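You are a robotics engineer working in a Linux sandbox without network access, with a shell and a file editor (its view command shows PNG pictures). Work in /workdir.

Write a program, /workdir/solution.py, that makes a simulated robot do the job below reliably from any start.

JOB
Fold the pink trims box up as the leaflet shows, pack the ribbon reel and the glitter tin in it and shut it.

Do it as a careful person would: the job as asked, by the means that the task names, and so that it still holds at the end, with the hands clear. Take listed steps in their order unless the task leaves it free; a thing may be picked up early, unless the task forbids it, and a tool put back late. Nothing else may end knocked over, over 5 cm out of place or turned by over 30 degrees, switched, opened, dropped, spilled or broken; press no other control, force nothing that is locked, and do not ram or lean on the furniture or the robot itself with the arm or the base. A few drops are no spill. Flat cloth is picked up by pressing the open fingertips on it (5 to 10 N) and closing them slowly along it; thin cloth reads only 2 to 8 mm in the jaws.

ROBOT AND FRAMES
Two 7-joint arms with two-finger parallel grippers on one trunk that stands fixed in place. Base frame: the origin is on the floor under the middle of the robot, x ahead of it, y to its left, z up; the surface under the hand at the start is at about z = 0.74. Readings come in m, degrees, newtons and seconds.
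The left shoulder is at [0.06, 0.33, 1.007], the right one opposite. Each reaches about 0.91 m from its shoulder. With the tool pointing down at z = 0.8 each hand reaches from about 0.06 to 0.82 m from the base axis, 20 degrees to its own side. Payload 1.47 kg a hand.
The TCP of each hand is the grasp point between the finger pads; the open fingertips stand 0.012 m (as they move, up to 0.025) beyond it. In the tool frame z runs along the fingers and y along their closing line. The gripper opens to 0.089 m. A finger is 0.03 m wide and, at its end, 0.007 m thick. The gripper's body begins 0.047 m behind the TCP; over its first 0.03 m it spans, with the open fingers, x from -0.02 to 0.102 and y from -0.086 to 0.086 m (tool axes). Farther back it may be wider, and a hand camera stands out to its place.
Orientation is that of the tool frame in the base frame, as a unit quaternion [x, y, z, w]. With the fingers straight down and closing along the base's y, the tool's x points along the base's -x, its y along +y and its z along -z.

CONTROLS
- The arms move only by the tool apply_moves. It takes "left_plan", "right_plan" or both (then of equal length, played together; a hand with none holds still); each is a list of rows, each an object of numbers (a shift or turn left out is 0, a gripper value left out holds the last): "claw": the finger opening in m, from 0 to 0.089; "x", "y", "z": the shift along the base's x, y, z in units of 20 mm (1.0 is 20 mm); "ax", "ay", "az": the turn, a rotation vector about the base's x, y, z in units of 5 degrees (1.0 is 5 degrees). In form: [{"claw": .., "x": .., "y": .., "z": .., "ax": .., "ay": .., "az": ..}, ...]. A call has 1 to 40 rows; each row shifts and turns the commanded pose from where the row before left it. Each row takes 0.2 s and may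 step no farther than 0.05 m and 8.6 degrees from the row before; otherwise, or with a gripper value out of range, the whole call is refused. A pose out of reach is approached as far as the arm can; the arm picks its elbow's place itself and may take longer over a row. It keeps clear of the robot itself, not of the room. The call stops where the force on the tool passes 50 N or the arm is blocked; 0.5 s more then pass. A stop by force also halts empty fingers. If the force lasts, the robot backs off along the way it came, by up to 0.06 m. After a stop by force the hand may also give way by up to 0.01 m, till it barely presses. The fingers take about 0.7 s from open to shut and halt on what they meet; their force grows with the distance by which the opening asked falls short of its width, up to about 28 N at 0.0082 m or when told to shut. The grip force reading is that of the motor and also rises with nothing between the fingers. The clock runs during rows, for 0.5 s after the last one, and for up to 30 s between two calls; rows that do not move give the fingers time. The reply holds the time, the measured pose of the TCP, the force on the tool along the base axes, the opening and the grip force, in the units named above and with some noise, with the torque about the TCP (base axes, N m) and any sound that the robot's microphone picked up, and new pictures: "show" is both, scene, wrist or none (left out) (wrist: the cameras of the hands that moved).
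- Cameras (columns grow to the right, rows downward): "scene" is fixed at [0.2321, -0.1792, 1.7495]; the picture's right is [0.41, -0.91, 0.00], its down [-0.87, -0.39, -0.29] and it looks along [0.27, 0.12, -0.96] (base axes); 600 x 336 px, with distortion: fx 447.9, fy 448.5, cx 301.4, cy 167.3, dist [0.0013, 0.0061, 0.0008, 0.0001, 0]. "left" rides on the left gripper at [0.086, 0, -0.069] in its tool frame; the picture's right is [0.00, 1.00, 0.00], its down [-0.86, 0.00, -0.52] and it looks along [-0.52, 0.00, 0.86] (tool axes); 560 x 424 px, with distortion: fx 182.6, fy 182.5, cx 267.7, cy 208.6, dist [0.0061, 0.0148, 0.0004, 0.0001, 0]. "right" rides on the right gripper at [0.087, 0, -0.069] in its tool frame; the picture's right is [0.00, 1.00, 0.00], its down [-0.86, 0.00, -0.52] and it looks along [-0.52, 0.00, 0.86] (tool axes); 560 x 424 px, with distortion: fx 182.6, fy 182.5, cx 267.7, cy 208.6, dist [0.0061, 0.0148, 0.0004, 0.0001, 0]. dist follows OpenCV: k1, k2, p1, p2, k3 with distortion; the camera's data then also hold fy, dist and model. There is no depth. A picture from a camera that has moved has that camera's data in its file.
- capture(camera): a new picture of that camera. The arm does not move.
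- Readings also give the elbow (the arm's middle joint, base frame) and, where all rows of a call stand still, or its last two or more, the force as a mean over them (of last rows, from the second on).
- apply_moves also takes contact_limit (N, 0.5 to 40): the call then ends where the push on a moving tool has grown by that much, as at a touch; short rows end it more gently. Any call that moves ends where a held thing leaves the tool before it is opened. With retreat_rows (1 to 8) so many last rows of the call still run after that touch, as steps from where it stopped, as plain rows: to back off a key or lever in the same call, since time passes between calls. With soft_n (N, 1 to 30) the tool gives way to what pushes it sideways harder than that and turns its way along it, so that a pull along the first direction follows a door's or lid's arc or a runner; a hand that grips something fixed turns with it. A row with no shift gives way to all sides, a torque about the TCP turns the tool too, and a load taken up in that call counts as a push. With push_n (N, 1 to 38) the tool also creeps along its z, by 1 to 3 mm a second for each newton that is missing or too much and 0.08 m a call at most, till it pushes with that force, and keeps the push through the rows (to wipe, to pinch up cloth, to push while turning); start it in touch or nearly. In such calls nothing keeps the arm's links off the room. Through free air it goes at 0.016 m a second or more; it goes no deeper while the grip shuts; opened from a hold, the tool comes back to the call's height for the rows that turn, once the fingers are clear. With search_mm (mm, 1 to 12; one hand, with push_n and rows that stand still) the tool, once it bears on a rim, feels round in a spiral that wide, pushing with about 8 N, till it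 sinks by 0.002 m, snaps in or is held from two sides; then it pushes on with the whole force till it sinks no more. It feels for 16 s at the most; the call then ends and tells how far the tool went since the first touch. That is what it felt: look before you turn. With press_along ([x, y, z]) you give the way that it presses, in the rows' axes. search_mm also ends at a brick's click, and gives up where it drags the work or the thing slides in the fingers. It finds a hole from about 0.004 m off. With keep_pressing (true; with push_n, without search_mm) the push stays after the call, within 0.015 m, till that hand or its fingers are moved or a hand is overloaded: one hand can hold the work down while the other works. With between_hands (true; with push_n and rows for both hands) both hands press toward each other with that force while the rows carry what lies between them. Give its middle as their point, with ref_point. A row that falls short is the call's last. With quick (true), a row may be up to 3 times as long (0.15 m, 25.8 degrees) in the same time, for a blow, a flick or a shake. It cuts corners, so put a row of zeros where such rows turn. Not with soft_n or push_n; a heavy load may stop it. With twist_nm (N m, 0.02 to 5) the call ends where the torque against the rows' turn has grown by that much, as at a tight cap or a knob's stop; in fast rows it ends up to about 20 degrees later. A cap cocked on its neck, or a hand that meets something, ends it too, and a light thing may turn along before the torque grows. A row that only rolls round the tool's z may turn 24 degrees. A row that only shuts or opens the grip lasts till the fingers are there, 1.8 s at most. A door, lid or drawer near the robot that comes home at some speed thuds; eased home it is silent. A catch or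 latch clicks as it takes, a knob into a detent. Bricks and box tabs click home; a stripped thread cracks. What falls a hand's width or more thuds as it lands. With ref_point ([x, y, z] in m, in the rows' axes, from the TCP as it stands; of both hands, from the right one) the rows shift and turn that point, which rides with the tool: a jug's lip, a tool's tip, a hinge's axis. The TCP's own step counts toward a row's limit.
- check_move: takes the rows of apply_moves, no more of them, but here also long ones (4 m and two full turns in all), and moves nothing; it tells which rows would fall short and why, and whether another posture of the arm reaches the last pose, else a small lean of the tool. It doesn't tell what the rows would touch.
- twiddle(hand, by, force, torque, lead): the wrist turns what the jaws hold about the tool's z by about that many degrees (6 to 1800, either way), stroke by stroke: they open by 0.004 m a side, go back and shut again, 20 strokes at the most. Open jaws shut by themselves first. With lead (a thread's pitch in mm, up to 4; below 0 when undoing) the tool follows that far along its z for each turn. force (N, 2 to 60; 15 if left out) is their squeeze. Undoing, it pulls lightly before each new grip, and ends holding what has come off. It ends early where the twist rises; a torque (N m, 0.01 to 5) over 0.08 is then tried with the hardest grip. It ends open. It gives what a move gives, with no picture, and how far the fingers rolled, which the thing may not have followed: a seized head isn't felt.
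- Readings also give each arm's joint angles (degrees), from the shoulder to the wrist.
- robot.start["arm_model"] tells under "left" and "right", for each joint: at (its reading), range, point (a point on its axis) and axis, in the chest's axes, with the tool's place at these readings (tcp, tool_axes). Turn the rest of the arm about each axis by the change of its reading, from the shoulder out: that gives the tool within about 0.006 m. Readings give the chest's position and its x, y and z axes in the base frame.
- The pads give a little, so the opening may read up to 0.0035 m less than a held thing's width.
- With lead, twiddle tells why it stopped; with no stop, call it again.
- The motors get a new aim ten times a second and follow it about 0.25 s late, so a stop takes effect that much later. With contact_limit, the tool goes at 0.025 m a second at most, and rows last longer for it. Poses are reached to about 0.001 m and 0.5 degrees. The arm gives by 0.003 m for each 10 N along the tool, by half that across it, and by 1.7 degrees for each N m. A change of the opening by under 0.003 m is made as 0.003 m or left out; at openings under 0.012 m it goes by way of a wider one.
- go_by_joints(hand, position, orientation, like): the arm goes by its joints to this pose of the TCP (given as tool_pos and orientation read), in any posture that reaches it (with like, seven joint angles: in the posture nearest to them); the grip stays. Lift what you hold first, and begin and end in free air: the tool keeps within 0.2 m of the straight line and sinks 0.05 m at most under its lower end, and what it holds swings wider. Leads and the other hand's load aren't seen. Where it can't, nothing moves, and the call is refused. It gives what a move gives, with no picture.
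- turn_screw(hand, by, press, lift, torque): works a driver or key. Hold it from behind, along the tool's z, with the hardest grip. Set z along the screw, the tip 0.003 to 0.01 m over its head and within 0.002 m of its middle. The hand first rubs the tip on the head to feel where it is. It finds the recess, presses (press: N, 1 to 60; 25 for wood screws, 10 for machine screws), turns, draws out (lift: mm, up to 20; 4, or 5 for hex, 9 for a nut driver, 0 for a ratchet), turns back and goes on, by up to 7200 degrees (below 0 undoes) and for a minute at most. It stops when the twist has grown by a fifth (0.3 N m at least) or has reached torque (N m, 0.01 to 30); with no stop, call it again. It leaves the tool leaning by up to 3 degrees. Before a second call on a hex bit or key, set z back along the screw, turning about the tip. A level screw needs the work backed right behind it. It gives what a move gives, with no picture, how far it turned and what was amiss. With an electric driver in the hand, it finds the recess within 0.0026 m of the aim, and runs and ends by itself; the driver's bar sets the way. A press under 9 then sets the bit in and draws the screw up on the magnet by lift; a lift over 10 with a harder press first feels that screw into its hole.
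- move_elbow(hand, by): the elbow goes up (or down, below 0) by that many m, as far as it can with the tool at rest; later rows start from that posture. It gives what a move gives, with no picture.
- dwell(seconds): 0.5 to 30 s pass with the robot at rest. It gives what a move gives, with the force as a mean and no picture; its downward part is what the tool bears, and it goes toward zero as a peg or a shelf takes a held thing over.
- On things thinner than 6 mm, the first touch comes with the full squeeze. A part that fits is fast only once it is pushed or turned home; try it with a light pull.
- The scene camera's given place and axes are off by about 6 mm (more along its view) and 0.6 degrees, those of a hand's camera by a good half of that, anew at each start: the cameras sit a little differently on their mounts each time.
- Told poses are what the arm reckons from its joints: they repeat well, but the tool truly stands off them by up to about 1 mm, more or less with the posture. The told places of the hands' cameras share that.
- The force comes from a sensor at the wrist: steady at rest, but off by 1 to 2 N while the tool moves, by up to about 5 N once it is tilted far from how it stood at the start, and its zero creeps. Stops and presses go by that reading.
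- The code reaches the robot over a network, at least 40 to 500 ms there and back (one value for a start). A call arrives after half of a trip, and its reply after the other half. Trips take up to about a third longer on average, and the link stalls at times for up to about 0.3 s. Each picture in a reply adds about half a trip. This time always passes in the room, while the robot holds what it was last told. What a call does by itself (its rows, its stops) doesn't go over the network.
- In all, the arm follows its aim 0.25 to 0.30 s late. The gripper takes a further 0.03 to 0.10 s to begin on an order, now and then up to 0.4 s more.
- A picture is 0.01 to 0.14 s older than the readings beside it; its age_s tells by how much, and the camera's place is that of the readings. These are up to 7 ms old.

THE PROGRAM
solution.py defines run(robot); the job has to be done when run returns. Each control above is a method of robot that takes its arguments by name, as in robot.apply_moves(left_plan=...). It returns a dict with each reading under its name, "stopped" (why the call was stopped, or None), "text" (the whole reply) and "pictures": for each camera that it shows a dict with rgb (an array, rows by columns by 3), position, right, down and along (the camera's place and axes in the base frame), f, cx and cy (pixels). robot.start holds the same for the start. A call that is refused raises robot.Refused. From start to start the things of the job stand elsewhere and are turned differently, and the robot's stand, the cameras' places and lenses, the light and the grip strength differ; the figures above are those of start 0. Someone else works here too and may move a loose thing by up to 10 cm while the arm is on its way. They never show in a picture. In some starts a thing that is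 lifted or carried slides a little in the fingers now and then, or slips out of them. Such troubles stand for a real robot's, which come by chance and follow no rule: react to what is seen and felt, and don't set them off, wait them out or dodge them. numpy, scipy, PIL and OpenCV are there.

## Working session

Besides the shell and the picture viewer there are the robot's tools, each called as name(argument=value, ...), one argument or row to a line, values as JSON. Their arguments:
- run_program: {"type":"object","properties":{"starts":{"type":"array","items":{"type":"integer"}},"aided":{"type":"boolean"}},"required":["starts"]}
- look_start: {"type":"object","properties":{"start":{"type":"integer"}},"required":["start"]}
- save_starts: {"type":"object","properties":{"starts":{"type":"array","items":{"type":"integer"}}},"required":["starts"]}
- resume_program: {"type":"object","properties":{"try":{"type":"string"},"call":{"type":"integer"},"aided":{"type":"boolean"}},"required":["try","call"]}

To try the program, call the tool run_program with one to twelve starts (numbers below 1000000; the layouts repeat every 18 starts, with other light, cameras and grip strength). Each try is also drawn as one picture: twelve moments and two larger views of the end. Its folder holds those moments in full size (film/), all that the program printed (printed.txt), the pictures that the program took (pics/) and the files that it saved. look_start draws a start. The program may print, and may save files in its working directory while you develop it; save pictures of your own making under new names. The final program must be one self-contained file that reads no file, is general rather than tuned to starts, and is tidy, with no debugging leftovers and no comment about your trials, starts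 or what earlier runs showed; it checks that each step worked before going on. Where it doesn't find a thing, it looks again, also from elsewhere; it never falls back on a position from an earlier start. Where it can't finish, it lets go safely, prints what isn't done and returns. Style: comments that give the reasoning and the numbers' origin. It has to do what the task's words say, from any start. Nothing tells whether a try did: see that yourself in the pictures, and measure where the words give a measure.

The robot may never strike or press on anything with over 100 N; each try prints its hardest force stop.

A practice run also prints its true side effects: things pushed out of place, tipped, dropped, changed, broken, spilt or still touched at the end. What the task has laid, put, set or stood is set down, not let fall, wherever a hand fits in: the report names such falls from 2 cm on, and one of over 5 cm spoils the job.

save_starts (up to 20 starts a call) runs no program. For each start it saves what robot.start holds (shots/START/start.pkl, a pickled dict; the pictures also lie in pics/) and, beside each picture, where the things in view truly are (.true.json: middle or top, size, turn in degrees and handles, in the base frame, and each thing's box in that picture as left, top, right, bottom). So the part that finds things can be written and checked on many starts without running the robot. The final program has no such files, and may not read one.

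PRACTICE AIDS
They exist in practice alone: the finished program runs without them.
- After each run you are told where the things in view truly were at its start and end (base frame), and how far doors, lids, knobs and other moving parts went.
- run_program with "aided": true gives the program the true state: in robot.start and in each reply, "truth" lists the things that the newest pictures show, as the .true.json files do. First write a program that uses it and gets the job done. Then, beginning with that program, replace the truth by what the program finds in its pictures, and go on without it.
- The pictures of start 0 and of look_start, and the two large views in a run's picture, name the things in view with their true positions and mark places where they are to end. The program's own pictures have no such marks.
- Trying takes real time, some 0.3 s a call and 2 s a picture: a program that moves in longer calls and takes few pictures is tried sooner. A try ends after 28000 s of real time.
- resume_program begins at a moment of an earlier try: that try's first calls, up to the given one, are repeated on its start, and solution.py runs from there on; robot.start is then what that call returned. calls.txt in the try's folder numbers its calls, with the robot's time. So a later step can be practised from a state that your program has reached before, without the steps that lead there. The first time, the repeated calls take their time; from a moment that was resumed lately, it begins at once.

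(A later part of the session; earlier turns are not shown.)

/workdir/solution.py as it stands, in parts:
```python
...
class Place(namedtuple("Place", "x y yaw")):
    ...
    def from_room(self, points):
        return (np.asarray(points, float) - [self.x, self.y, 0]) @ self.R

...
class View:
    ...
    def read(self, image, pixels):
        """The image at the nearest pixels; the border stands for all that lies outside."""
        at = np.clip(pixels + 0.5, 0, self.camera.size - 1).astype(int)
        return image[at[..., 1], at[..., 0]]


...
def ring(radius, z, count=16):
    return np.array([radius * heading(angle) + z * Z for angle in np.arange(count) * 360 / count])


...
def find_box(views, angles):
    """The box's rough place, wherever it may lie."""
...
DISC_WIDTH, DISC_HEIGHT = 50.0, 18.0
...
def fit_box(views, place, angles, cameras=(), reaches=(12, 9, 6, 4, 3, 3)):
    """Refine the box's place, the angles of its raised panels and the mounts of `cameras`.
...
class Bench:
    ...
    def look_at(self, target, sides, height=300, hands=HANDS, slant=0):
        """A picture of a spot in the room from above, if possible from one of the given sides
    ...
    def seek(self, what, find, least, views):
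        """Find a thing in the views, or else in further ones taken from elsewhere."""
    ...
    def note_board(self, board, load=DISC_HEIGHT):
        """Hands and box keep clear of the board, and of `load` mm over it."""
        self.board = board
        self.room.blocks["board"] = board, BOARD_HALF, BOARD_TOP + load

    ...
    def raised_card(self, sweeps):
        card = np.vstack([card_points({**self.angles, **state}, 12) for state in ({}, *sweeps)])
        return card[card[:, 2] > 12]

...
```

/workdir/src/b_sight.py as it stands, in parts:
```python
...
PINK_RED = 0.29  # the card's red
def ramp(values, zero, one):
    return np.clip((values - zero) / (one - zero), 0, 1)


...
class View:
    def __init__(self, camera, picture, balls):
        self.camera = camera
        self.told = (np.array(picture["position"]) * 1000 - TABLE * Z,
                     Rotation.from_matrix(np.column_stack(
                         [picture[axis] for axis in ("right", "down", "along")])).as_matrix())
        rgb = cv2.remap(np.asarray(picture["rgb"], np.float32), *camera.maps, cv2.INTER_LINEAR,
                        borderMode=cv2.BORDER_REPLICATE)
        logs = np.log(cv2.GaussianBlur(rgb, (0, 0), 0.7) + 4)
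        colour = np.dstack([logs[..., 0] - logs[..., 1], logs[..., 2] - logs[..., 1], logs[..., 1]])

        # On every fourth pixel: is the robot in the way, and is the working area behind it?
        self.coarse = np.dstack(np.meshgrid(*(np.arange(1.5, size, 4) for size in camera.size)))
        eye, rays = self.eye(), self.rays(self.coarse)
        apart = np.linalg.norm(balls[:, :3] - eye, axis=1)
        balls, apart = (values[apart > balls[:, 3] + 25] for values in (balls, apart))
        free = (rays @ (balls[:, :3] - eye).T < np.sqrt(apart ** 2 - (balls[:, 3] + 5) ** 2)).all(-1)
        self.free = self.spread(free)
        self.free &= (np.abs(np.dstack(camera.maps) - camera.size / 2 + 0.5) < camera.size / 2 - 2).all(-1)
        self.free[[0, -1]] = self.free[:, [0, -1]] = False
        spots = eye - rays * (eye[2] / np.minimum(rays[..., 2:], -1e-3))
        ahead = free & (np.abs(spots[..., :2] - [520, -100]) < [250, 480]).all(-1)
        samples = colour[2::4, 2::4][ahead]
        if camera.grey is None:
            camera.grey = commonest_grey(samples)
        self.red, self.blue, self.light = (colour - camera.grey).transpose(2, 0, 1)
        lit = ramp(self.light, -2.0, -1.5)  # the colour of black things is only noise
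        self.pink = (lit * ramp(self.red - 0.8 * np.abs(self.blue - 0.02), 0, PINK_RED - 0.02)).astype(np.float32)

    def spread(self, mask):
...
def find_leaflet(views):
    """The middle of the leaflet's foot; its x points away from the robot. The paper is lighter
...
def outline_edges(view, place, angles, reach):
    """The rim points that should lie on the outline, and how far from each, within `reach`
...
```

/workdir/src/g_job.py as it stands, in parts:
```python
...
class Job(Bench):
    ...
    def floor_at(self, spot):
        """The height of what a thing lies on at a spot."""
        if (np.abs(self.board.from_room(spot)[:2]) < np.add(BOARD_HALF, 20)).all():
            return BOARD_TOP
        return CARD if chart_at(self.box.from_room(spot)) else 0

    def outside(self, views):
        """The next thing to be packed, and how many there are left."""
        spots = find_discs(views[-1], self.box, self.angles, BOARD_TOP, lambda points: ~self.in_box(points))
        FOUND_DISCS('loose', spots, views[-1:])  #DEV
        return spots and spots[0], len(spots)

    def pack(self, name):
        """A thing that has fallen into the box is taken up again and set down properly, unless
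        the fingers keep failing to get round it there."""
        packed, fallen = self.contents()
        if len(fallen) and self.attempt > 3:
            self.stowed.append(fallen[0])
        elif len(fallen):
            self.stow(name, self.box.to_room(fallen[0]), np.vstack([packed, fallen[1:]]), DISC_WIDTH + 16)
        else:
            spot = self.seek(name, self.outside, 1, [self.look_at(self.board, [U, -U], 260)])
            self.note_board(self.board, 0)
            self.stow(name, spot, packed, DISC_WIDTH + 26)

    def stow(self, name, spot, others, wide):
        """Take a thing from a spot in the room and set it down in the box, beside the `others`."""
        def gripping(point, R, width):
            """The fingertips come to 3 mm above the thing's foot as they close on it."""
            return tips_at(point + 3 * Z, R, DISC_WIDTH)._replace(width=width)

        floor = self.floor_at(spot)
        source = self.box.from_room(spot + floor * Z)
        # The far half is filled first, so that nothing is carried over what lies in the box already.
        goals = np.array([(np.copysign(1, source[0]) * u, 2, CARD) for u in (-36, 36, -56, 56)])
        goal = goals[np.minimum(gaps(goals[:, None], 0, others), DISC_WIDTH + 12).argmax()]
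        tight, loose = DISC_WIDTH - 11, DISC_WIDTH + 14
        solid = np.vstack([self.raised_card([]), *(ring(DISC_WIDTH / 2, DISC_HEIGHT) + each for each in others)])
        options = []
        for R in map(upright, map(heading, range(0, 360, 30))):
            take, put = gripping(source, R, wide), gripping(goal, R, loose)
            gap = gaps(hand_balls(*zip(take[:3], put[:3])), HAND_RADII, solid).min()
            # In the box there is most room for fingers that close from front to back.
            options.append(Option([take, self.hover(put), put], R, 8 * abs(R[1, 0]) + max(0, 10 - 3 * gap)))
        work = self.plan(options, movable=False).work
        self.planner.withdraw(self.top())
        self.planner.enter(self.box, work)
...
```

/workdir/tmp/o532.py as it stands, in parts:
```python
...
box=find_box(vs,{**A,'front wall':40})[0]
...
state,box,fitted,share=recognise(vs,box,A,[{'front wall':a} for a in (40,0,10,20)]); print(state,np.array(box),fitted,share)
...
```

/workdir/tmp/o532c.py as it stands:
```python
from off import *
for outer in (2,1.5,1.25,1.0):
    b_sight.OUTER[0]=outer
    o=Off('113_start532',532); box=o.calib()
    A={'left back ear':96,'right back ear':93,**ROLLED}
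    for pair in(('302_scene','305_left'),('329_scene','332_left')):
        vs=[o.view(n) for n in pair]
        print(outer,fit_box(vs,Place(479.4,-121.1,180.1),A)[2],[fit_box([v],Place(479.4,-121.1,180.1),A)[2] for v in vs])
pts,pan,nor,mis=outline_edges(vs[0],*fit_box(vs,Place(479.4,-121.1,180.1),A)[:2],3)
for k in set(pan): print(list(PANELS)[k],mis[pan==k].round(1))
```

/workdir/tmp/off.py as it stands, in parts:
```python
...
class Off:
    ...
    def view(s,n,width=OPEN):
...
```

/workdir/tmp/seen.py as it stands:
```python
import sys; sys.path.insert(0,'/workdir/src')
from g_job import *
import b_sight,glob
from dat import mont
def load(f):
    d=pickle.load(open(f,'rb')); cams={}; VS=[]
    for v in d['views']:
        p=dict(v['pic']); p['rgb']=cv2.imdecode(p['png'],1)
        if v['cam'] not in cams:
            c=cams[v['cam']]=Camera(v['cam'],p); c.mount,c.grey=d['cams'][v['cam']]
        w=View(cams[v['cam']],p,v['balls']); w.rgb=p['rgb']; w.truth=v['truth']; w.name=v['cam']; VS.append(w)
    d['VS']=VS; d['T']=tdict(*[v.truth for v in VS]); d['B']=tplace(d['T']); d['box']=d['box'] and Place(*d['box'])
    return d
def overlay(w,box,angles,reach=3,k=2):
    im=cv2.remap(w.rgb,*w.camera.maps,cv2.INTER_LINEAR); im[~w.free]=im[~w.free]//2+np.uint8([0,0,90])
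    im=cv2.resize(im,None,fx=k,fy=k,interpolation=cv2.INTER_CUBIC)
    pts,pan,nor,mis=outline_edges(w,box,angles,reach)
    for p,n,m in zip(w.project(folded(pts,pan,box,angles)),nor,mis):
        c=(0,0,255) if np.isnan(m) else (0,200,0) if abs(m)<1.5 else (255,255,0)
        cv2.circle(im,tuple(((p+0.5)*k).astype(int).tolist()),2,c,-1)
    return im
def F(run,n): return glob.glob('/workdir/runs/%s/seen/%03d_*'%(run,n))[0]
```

```bash
cd /workdir; python - <<'E'
def edit(p,*pairs):
    s=open(p).read()
    for a,b in pairs:
        assert s.count(a)==1,(p,a,s.count(a)); s=s.replace(a,b)
    open(p,'w').write(s)
edit('src/g_job.py',
('''"""The next thing to be packed, and how many there are left."""''','''"""Where the things lie that are still to be packed, the next one first, and their number."""'''),
("return spots and spots[0], len(spots)","return spots, len(spots)"),
("""            spot = self.seek(name, self.outside, 1, [self.look_at(self.board, [U, -U], 260)])
            self.note_board(self.board, 0)
            self.stow(name, spot, packed, DISC_WIDTH + 26)
""","""            spot, *rest = self.seek(name, self.outside, 1, [self.look_at(self.board, [U, -U], 260)])
            self.note_board(self.board, 0)
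            rest = [self.box.from_room(each + self.floor_at(each) * Z) for each in rest]
            self.stow(name, spot, [*packed, *rest], DISC_WIDTH + 26)
"""),
('''"""Take a thing from a spot in the room and set it down in the box, beside the `others`."""''',
'''"""Take a thing from a spot in the room and set it down in the box. The fingers keep clear
        of the `others`, be they in the box or right beside the thing."""'''),
("""        solid = np.vstack([self.raised_card([]), *(ring(DISC_WIDTH / 2, DISC_HEIGHT) + each for each in others)])
""","""        top = np.vstack([ring(radius, DISC_HEIGHT) for radius in (10, DISC_WIDTH / 2 + 5)])  # with 5 mm to spare
        solid = np.vstack([self.raised_card([]), *(top + each for each in others)])
"""))
E
python tmp/build.py solution.py; awk 'length>120' solution.py; grep -n "Dev\.\|SAY\|truth\|OUTER" solution.py; python -c "import solution"; diff tmp/final_113.py solution.py; cd tmp; python o532.py | grep -v "rolled fit" | cut -c1-150;  python o532c.py | sed -n 2,3p; cat ends.py packed.py; cat /workdir/tmp/driver.py | head -40
```

```text
1897 lines
613c613
<     chosen = chosen[(covered(view, across([-4, -2, 2, 4], chosen), place, angles) == [1, 1, 0, 0]).all(1)]
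---
>     chosen = chosen[(covered(view, across([-4, -2, 1.25, 4], chosen), place, angles) == [1, 1, 0, 0]).all(1)]
631c631,632
<     Also tells what share of the expected outline was found."""
---
>     Also tells what share of the expected outline was found, within the 2 pixels by which the
>     cameras may still disagree."""
663c664
<     return *unpack(values), ((np.abs(misses[found] - slopes @ step) < 1.5).sum() + 3) / (len(misses) + 4)
---
>     return *unpack(values), ((np.abs(misses[found] - slopes @ step) < 2).sum() + 3) / (len(misses) + 4)
692c693
<         states = [each for each in states if each is not state or share > 0.8]
---
>         states = [each for each in states if each is not state or share > 0.82]
1099c1100,1101
<         ways = [behind(edge, 29, 11)]
---
>         # They come down well outside the edge, whose angle may be misjudged by 7 degrees (8 mm).
>         ways = [behind(edge, -8, 17), behind(edge, 29, 11)]
1655a1658,1659
>         if self.rig.clicks >= 2:  # from above, a wall that stands like a steep roof looks much the same
>             self.outcomes = [ROLLED]
1718c1722
<         """The next thing to be packed, and how many there are left."""
---
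>         """Where the things lie that are still to be packed, the next one first, and their number."""
1720c1724
<         return spots and spots[0], len(spots)
---
>         return spots, len(spots)
1731c1735
<             spot = self.seek(name, self.outside, 1, [self.look_at(self.board, [U, -U], 260)])
---
>             spot, *rest = self.seek(name, self.outside, 1, [self.look_at(self.board, [U, -U], 260)])
1733c1737,1738
<             self.stow(name, spot, packed, DISC_WIDTH + 26)
---
>             rest = [self.box.from_room(each + self.floor_at(each) * Z) for each in rest]
>             self.stow(name, spot, [*packed, *rest], DISC_WIDTH + 26)
1736c1741,1742
<         """Take a thing from a spot in the room and set it down in the box, beside the `others`."""
---
>         """Take a thing from a spot in the room and set it down in the box. The fingers keep clear
>         of the `others`, be they in the box or right beside the thing."""
1747c1753,1754
<         solid = np.vstack([self.raised_card([]), *(ring(DISC_WIDTH / 2, DISC_HEIGHT) + each for each in others)])
---
>         top = np.vstack([ring(radius, DISC_HEIGHT) for radius in (10, DISC_WIDTH / 2 + 5)])  # with 5 mm to spare
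>         solid = np.vstack([self.raised_card([]), *(top + each for each in others)])
calib [ 508.  -191.2  199.1] 0.9826875515251443
{'front wall': 40} [ 481.1 -121.3  180.3] {'left side': np.float64(78.78705318494426), 'right side': np.float64(78.32263742585734), 'left front ear': 
250_right tip [ 95.    0.9 129.9] z [ -0. -53. -85.] x [ -0.  85. -53.] shift [-1.2 -3.1  0. ] -0.3453055364618365 0.9787234042553191
256_left tip [ -36.3 -170.8  131.4] z [ -0.  35. -94.] x [-100.    0.    0.] shift [0.2 1.8 0. ] 0.14973138886188053 0.8773006134969326
279_right tip [ 95.6  -0.1 123.6] z [ -0. -69. -72.] x [  0. -72.  69.] shift [-1.4 -2.5  0. ] 0.031768530453007315 0.9423076923076923
285_left tip [ -33.3 -178.1  120.6] z [ -0.  34. -94.] x [-100.   -0.    0.] shift [1.1 1.9 0. ] -0.42177615647378275 0.8625
('272_scene', '275_left') {'front wall': 35, 'wall top': 0, 'inner wall': 0} [ 479.8 -121.5  180.3] {'left side': 78, 'right side': 78, 'left front ea
('302_scene', '305_left') {'front wall': 88, 'wall top': 82, 'inner wall': 97, 'left side': 90, 'right side': 90, 'left front ear': 90, 'right front e
('329_scene', '332_left') {'front wall': 88, 'wall top': 82, 'inner wall': 97, 'left side': 90, 'right side': 90, 'left front ear': 90, 'right front e
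import sys,glob
from PIL import Image,ImageDraw
ds=sorted(glob.glob('/workdir/runs/%s_start*'%sys.argv[1]))
m=Image.new('RGB',(4*380,((len(ds)+3)//4)*260))
for i,d in enumerate(ds):
    f=sorted(glob.glob(d+'/pics/*_scene.png'))[-1]
    im=Image.open(f).convert('RGB').crop((130,50,510,310)); ImageDraw.Draw(im).text((3,3),d[-3:],fill='yellow')
    m.paste(im,((i%4)*380,(i//4)*260))
m.save('/workdir/m.png')
import sys,glob
from PIL import Image,ImageDraw
ds=[]
for r in sys.argv[2:]:
    ds+=sorted(glob.glob('/workdir/runs/%s_start*'%r))
k=int(sys.argv[1])
m=Image.new('RGB',(5*380,((len(ds)+4)//5)*260))
for i,d in enumerate(ds):
    f=sorted(glob.glob(d+'/pics/*_scene.png'))[-k]
    im=Image.open(f).convert('RGB').crop((130,50,510,310)); ImageDraw.Draw(im).text((3,3),d[-3:]+' '+f[-13:-10],fill='yellow')
    m.paste(im,((i%5)*380,(i//5)*260))
m.save('/workdir/m2.png')
import sys; sys.path.insert(0,'/workdir/src')
from g_job import *
Dev.tries=6Traceback (most recent call last):
  File "/workdir/tmp/o532c.py", line 3, in <module>
    b_sight.OUTER[0]=outer
    ^^^^^^^^^^^^^
AttributeError: module 'b_sight' has no attribute 'OUTER'
```

```bash
cd /workdir; cp solution.py tmp/final_114.py; rm -rf src_114; cp -r src src_114; ls -d runs/10[23]_start524; cat runs/10[23]_start524/printed.txt; cat > tmp/o524.py <<'E'
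from off import *
run=os.path.basename(glob.glob('/workdir/runs/10[23]_start524')[0])
o=Off(run,532); print(o.names[:44])
for k in range(6):
    for c in o.cams.values(): c.mount=np.zeros(6)
    views=[o.view(n) for n in o.names[7*k:7*k+7]]
    box=find_box(views[1:],{})[0]
    each=[np.array(fit_box([v],box,{},reaches=(16,12,9,6,4,3))[0]).round() for v in views]
    box,_,share=fit_box(views,box,{},list(o.cams.values()),(16,12,9,6,4,3,3)); print('calib',np.array(box),'%.2f'%share,*each)
E
cd tmp; python o524.py
```

```text
runs/103_start524
While trying to find the box: the pictures of the blank do not agree.
While trying to find the box: the pictures of the blank do not agree.
While trying to find the box: the pictures of the blank do not agree.
While trying to find the box: the pictures of the blank do not agree.
While trying to find the box: the pictures of the blank do not agree.
While trying to fold in the left front ear: the box is not where it was.
While trying to pack the glitter tin: the glitter tin is not where it was.
The box is folded, packed and shut.
['004_scene', '006_left', '010_left', '014_left', '018_right', '022_right', '026_right', '029_scene', '031_left', '035_left', '039_left', '043_right', '047_right', '051_right', '054_scene', '056_left', '060_left', '064_left', '068_right', '072_right', '076_right', '078_scene', '080_left', '084_left', '087_left', '091_right', '095_right', '099_right', '101_scene', '103_left', '107_left', '110_left', '114_right', '117_right', '121_right', '123_scene', '125_left', '128_left', '132_left', '135_right', '139_right', '142_right', '145_scene', '147_left']
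calib [ 458.7 -155.4  169.4] 0.79 [ 450. -147.  169.] [ 461. -160.  170.] [ 460. -152.  169.] [ 458. -155.  169.] [ 464. -153.  169.] [ 454. -152.  169.] [ 459. -161.  169.]
calib [ 458.8 -155.5  169.4] 0.79 [ 450. -147.  169.] [ 461. -159.  170.] [ 461. -152.  169.] [ 456. -160.  169.] [ 465. -153.  169.] [ 454. -152.  169.] [ 458. -161.  169.]
calib [ 458.9 -155.6  169.4] 0.81 [ 450. -147.  169.] [ 456. -158.  169.] [ 462. -151.  169.] [ 459. -161.  170.] [ 465. -153.  169.] [ 454. -153.  169.] [ 458. -161.  169.]
calib [ 458.8 -155.8  169.4] 0.84 [ 450. -147.  169.] [ 457. -153.  169.] [ 461. -150.  169.] [ 455. -161.  169.] [ 465. -154.  169.] [ 454. -152.  169.] [ 459. -162.  169.]
calib [ 459.1 -155.2  169.4] 0.72 [ 450. -147.  169.] [ 456. -158.  169.] [ 459. -163.  171.] [ 456. -160.  169.] [ 465. -153.  169.] [ 455. -152.  169.] [ 462. -161.  169.]
calib [ 458.7 -155.6  169.4] 0.90 [ 450. -147.  169.] [ 456. -158.  169.] [ 455. -152.  170.] [ 457. -161.  169.] [ 465. -153.  169.] [ 454. -152.  169.] [ 458. -161.  169.]
```

```bash
cd /workdir/tmp; cat > o524b.py <<'E'
from off import *
o=Off('103_start524',532)
views=[o.view(n) for n in o.names[:7]]
box=find_box(views[1:],{})[0]
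box,_,share=fit_box(views,box,{},list(o.cams.values()),(16,12,9,6,4,3,3)); print(share,{n:(c.mount,c.grey.round(2).tolist()) for n,c in o.cams.items()})
ims=[]
for v in views:
    m=outline_edges(v,box,{},3)[3]; print(len(m),np.isnan(m).sum(),(np.abs(m)>2).sum(),np.nanmedian(m))
    ims.append(cv2.resize(overlay(v,box,{}),(660,500)))
ims.append(cv2.resize(np.dstack([views[1].pink*255]*3).astype(np.uint8),(660,500)))
ims.append(cv2.resize(np.dstack([views[4].pink*255]*3).astype(np.uint8),(660,500)))
cv2.imwrite('/workdir/m.png',np.vstack([np.hstack(ims[i:i+3]) for i in(0,3,6)])[...,::-1])
E
python o524b.py
```

```text
0.7917005695687551 {'scene': (array([ 1.3, -4.5,  7.3,  0.3,  0.2, -0.2]), [-0.05999999865889549, 0.11999999731779099, 5.03000020980835]), 'left': (array([ 0.1,  3. , -4.9,  0.2, -0.1,  0.1]), [-0.009999999776482582, 0.10000000149011612, 5.389999866485596]), 'right': (array([ 2.4,  5.9,  2.9,  0.2,  0. , -0.1]), [-0.05999999865889549, 0.12999999523162842, 5.090000152587891])}
199 0 0 0.04009929299354553
192 146 0 -0.0003934130072593689
159 84 0 0.11526256799697876
165 14 1 -0.004335120320320129
189 1 2 -0.020545922219753265
160 3 0 0.026199012994766235
161 3 1 0.06448660790920258
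```

View /workdir/m.png

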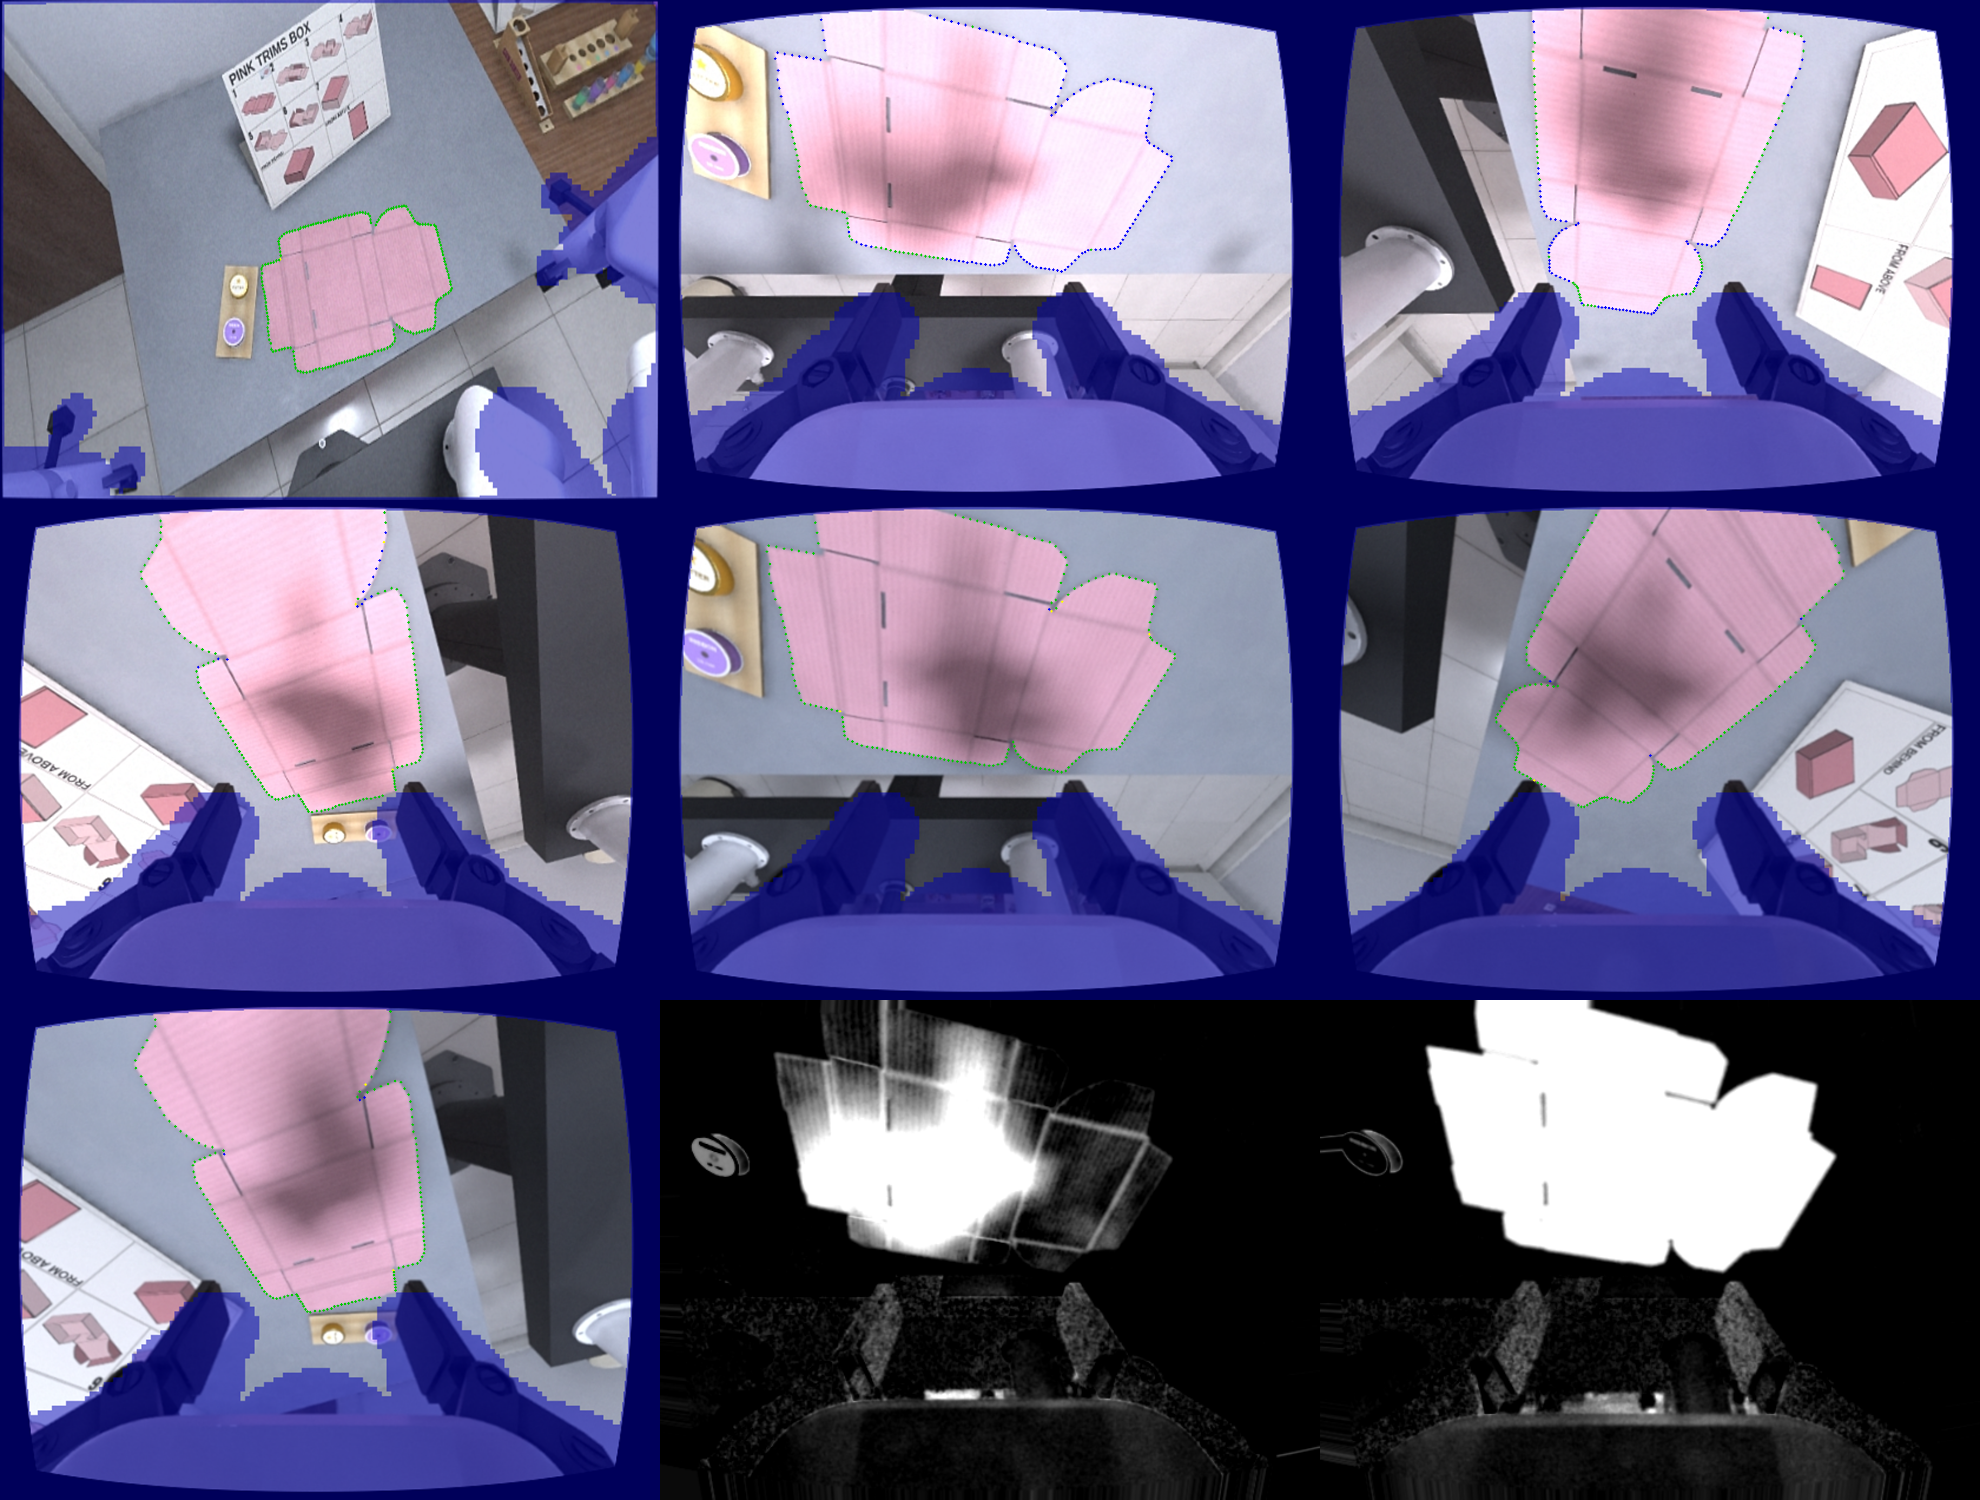

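```bash
cd /workdir; python - <<'E'
def edit(p,*pairs):
    s=open(p).read()
    for a,b in pairs:
        assert s.count(a)==1,(p,a,s.count(a)); s=s.replace(a,b)
    open(p,'w').write(s)
edit('src/b_sight.py',("""        logs = np.log(cv2.GaussianBlur(rgb, (0, 0), 0.7) + 4)
""","""        rgb = cv2.GaussianBlur(rgb, (0, 0), 0.7)
        logs = np.log(rgb + 4)
"""),
("""        self.pink = (lit * ramp(self.red - 0.8 * np.abs(self.blue - 0.02), 0, PINK_RED - 0.02)).astype(np.float32)
""","""        # In a bright picture the card's red is cut off at 255. White paper has its green cut off too.
        red = np.maximum(self.red, PINK_RED * ramp(rgb[..., 0], 244, 253) * ramp(rgb[..., 1], 254, 250))
        self.pink = (lit * ramp(red - 0.8 * np.abs(self.blue - 0.02), 0, PINK_RED - 0.02)).astype(np.float32)
"""))
E
cd tmp; python o524.py | tail -6 | cut -c1-40; python o524b.py
cat > oall.py <<'E'
from off import *
import off,importlib.util
sp=importlib.util.spec_from_file_location('old','/workdir/tmp/final_114.py'); old=importlib.util.module_from_spec(sp); sp.loader.exec_module(old)
new=b_sight.View
for d in sorted(glob.glob('/workdir/runs/10[23]_*')+glob.glob('/workdir/runs/113_*')+glob.glob('/workdir/runs/094_*'))[int(sys.argv[1])::2]:
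    o=Off(os.path.basename(d),532); res=[]
    clip=[(cv2.imread(o.dir+n+'.png')[...,2]>244).mean() for n in o.names[:7]]
    if max(clip)<0.04: continue
    for off.View in(old.View,new):
        o.cams={}; views=[o.view(n) for n in o.names[:7]]
        b0,s0=find_box(views[:1],{}); box=find_box(views[1:],{})[0]
        box,_,share=fit_box(views,box,{},list(o.cams.values()),(16,12,9,6,4,3,3)); l,ls=find_leaflet(views)
        res.append('%.2f %s %.2f L%s %.2f'%(s0,np.array(box),share,np.array(l).round(),ls))
    print(d[-3:],(np.array(clip)*100).round(),*res,sep=' | ',flush=True)
E
(timeout 200 python oall.py 0 > r1.txt 2>&1 &  timeout 200 python oall.py 1 > r2.txt 2>&1; wait); cat r1.txt r2.txt
```

```text
calib [ 458.7 -155.3  169.4] 0.99 [ 450.
calib [ 458.9 -155.4  169.4] 0.96 [ 450.
calib [ 458.8 -155.4  169.3] 0.98 [ 450.
calib [ 458.8 -155.7  169.4] 0.98 [ 450.
calib [ 458.9 -155.2  169.3] 0.98 [ 450.
calib [ 458.7 -155.6  169.4] 0.99 [ 450.
0.9853896103896104 {'scene': (array([ 1.2, -4.5,  7.3,  0.3,  0.2, -0.2]), [-0.05999999865889549, 0.11999999731779099, 5.03000020980835]), 'left': (array([-1. ,  3.1, -7.4,  0.1,  0.1,  0.2]), [-0.009999999776482582, 0.10000000149011612, 5.389999866485596]), 'right': (array([ 2.5,  5.9,  2.9,  0.2,  0. , -0.1]), [-0.05999999865889549, 0.12999999523162842, 5.090000152587891])}
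199 0 0 0.039505988359451294
193 0 1 -0.1556978076696396
160 0 0 -0.19609268009662628
166 3 3 0.09160682559013367
189 1 2 -0.019502006471157074
160 3 0 0.03185310959815979
161 3 1 0.058219894766807556
408 | [ 2.  0.  0.  0.  0. 10. 27.] | 0.74 [ 426.4 -143.3  175.1] 0.98 L[ 618. -180.  -14.] 0.87 | 0.75 [ 426.4 -143.3  175.1] 0.98 L[ 618. -180.  -14.] 0.87
412 | [0. 0. 2. 9. 0. 0. 1.] | 0.99 [ 575.7 -257.9  181.5] 0.99 L[ 834. -142.  -17.] 0.82 | 0.99 [ 575.7 -257.9  181.5] 0.99 L[ 834. -142.  -17.] 0.81
414 | [7. 0. 0. 0. 0. 1. 0.] | 0.99 [ 537.  -191.4  167.5] 0.98 L[ 715. -174.   -4.] 0.78 | 0.99 [ 537.  -191.4  167.5] 0.98 L[ 715. -174.   -4.] 0.78
416 | [ 5.  2.  1. 14.  0.  0.  0.] | 0.99 [ 458.4 -155.3  169.4] 0.99 L[ 720. -265.   11.] 0.82 | 0.99 [ 458.4 -155.3  169.4] 0.99 L[ 720. -265.   11.] 0.79
418 | [3. 0. 1. 0. 0. 0. 5.] | 0.99 [ 577.6 -284.5  177.2] 0.99 L[ 810. -195.  -10.] 0.80 | 0.99 [ 577.6 -284.5  177.2] 0.99 L[ 810. -194.  -10.] 0.80
512 | [ 0.  7.  5. 10.  0.  0.  0.] | 0.98 [ 344.4 -152.6  173.5] 0.99 L[ 628. -146.  -11.] 0.83 | 0.98 [ 344.4 -152.6  173.5] 0.99 L[ 628. -146.  -11.] 0.83
514 | [2. 0. 0. 0. 5. 8. 9.] | 0.99 [ 507.2 -192.1  199. ] 0.99 L[ 750. -160.   -1.] 0.79 | 0.99 [ 507.2 -192.1  199. ] 0.99 L[ 750. -160.   -1.] 0.79
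518 | [11.  0.  0.  0.  0.  0.  0.] | 0.99 [ 480.  -196.7  219.1] 0.98 L[773. -81.   8.] 0.80 | 0.99 [ 480.  -196.7  219.1] 0.98 L[773. -81.   8.] 0.80
522 | [6. 0. 0. 0. 0. 0. 0.] | 0.99 [ 536.  -190.9  167.6] 0.99 L[ 719. -172.   -2.] 0.67 | 0.99 [ 536.  -190.9  167.6] 0.99 L[ 719. -172.   -2.] 0.67
524 | [ 4. 22. 25. 22.  0.  0.  1.] | 0.99 [ 458.7 -155.4  169.4] 0.79 L[ 725. -266.   10.] 0.80 | 0.99 [ 458.7 -155.3  169.4] 0.99 L[ 727. -267.    9.] 0.79
528 | [ 0.  0.  0.  0. 11.  0.  0.] | 0.96 [ 525.2 -113.5  202.8] 0.99 L[ 836. -152.   16.] 0.77 | 0.96 [ 525.2 -113.5  202.8] 0.99 L[ 836. -152.   15.] 0.77
530 | [0. 9. 6. 5. 0. 0. 0.] | 0.98 [ 345.5 -150.9  173.8] 0.99 L[ 630. -145.  -11.] 0.78 | 0.98 [ 345.5 -150.9  173.8] 0.99 L[ 630. -147.  -12.] 0.78
532 | [0. 6. 0. 4. 0. 0. 0.] | 0.99 [ 508.  -191.2  199.1] 0.98 L[ 751. -157.   -1.] 0.76 | 0.99 [ 508.  -191.2  199.1] 0.98 L[ 751. -158.   -1.] 0.76
534 | [6. 1. 5. 0. 0. 0. 0.] | 0.99 [ 425.9 -142.4  175.5] 0.99 L[ 618. -187.  -14.] 0.84 | 0.99 [ 425.9 -142.4  175.5] 0.99 L[ 618. -187.  -14.] 0.84
536 | [5. 0. 0. 0. 0. 0. 0.] | 0.99 [ 481.  -197.8  219. ] 0.99 L[775. -83.   7.] 0.83 | 0.99 [ 481.  -197.8  219. ] 0.99 L[775. -83.   7.] 0.83
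409 | [1. 0. 7. 0. 0. 0. 0.] | 0.98 [ 448.  -210.5  173.8] 0.99 L[ 653. -119.    5.] 0.85 | 0.98 [ 448.  -210.5  173.8] 0.99 L[ 653. -119.    5.] 0.85
411 | [ 1.  0. 11. 15.  0.  0.  0.] | 0.98 [ 506.2 -177.   146.8] 0.98 L[708. -86.  -2.] 0.84 | 0.98 [ 506.2 -177.   146.8] 0.98 L[708. -85.  -2.] 0.81
413 | [5. 0. 0. 0. 0. 0. 0.] | 0.99 [340.1 -89.  173.9] 0.98 L[631. -30.  15.] 0.88 | 0.99 [340.1 -89.  173.9] 0.98 L[631. -30.  15.] 0.88
415 | [ 0.  0.  0.  0. 15. 26. 15.] | 0.99 [ 593.8 -159.   144.2] 0.98 L[ 790. -212.   -3.] 0.79 | 0.99 [ 593.9 -159.   144.2] 0.98 L[ 790. -212.   -3.] 0.75
419 | [7. 0. 0. 5. 0. 0. 0.] | 0.98 [ 460.  -197.8  326. ] 0.99 L[734. -76.  -3.] 0.82 | 0.98 [ 460.  -197.8  326. ] 0.99 L[734. -75.  -3.] 0.82
521 | [ 5.  0.  4.  0. 14. 22.  6.] | 0.99 [338.6 -87.8 173.9] 0.99 L[627. -25.  15.] 0.86 | 0.99 [338.6 -87.8 173.9] 0.99 L[627. -23.  14.] 0.84
523 | [4. 0. 2. 4. 0. 0. 2.] | 0.96 [ 592.7 -159.5  144.2] 0.98 L[ 789. -211.   -2.] 0.82 | 0.96 [ 592.7 -159.5  144.2] 0.98 L[ 789. -211.   -2.] 0.82
527 | [ 2.  0.  0. 10.  0.  0.  0.] | 0.99 [ 460.2 -196.8  325.8] 0.99 L[734. -68.  -3.] 0.82 | 0.99 [ 460.2 -196.8  325.8] 0.99 L[734. -68.  -3.] 0.82
531 | [1. 6. 0. 0. 0. 0. 0.] | 0.99 [ 665.2 -196.3  167.5] 0.99 L[ 883. -139.   -8.] 0.78 | 0.99 [ 665.2 -196.3  167.5] 0.99 L[ 883. -139.   -8.] 0.78
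533 | [ 6.  0.  0.  0.  0.  5. 17.] | 0.99 [ 604.4 -116.1  191.2] 0.98 L[ 804. -108.   10.] 0.87 | 0.99 [ 604.4 -116.1  191.2] 0.98 L[ 804. -108.   10.] 0.85
535 | [ 3.  0.  0.  0.  0. 22. 16.] | 0.99 [ 448.7 -210.5  173.2] 0.98 L[ 655. -124.    5.] 0.79 | 0.99 [ 448.7 -210.6  173.2] 0.98 L[ 655. -126.    5.] 0.75
537 | [6. 0. 0. 0. 1. 7. 0.] | 0.96 [ 505.8 -177.6  146.6] 0.99 L[706. -91.  -1.] 0.72 | 0.97 [ 505.8 -177.6  146.6] 0.99 L[706. -92.  -1.] 0.72
539 | [10.  0.  0.  1.  0.  0.  0.] | 0.97 [338.3 -88.2 174. ] 0.99 L[628. -26.  14.] 0.88 | 0.97 [338.3 -88.2 174. ] 0.99 L[628. -26.  14.] 0.88
```

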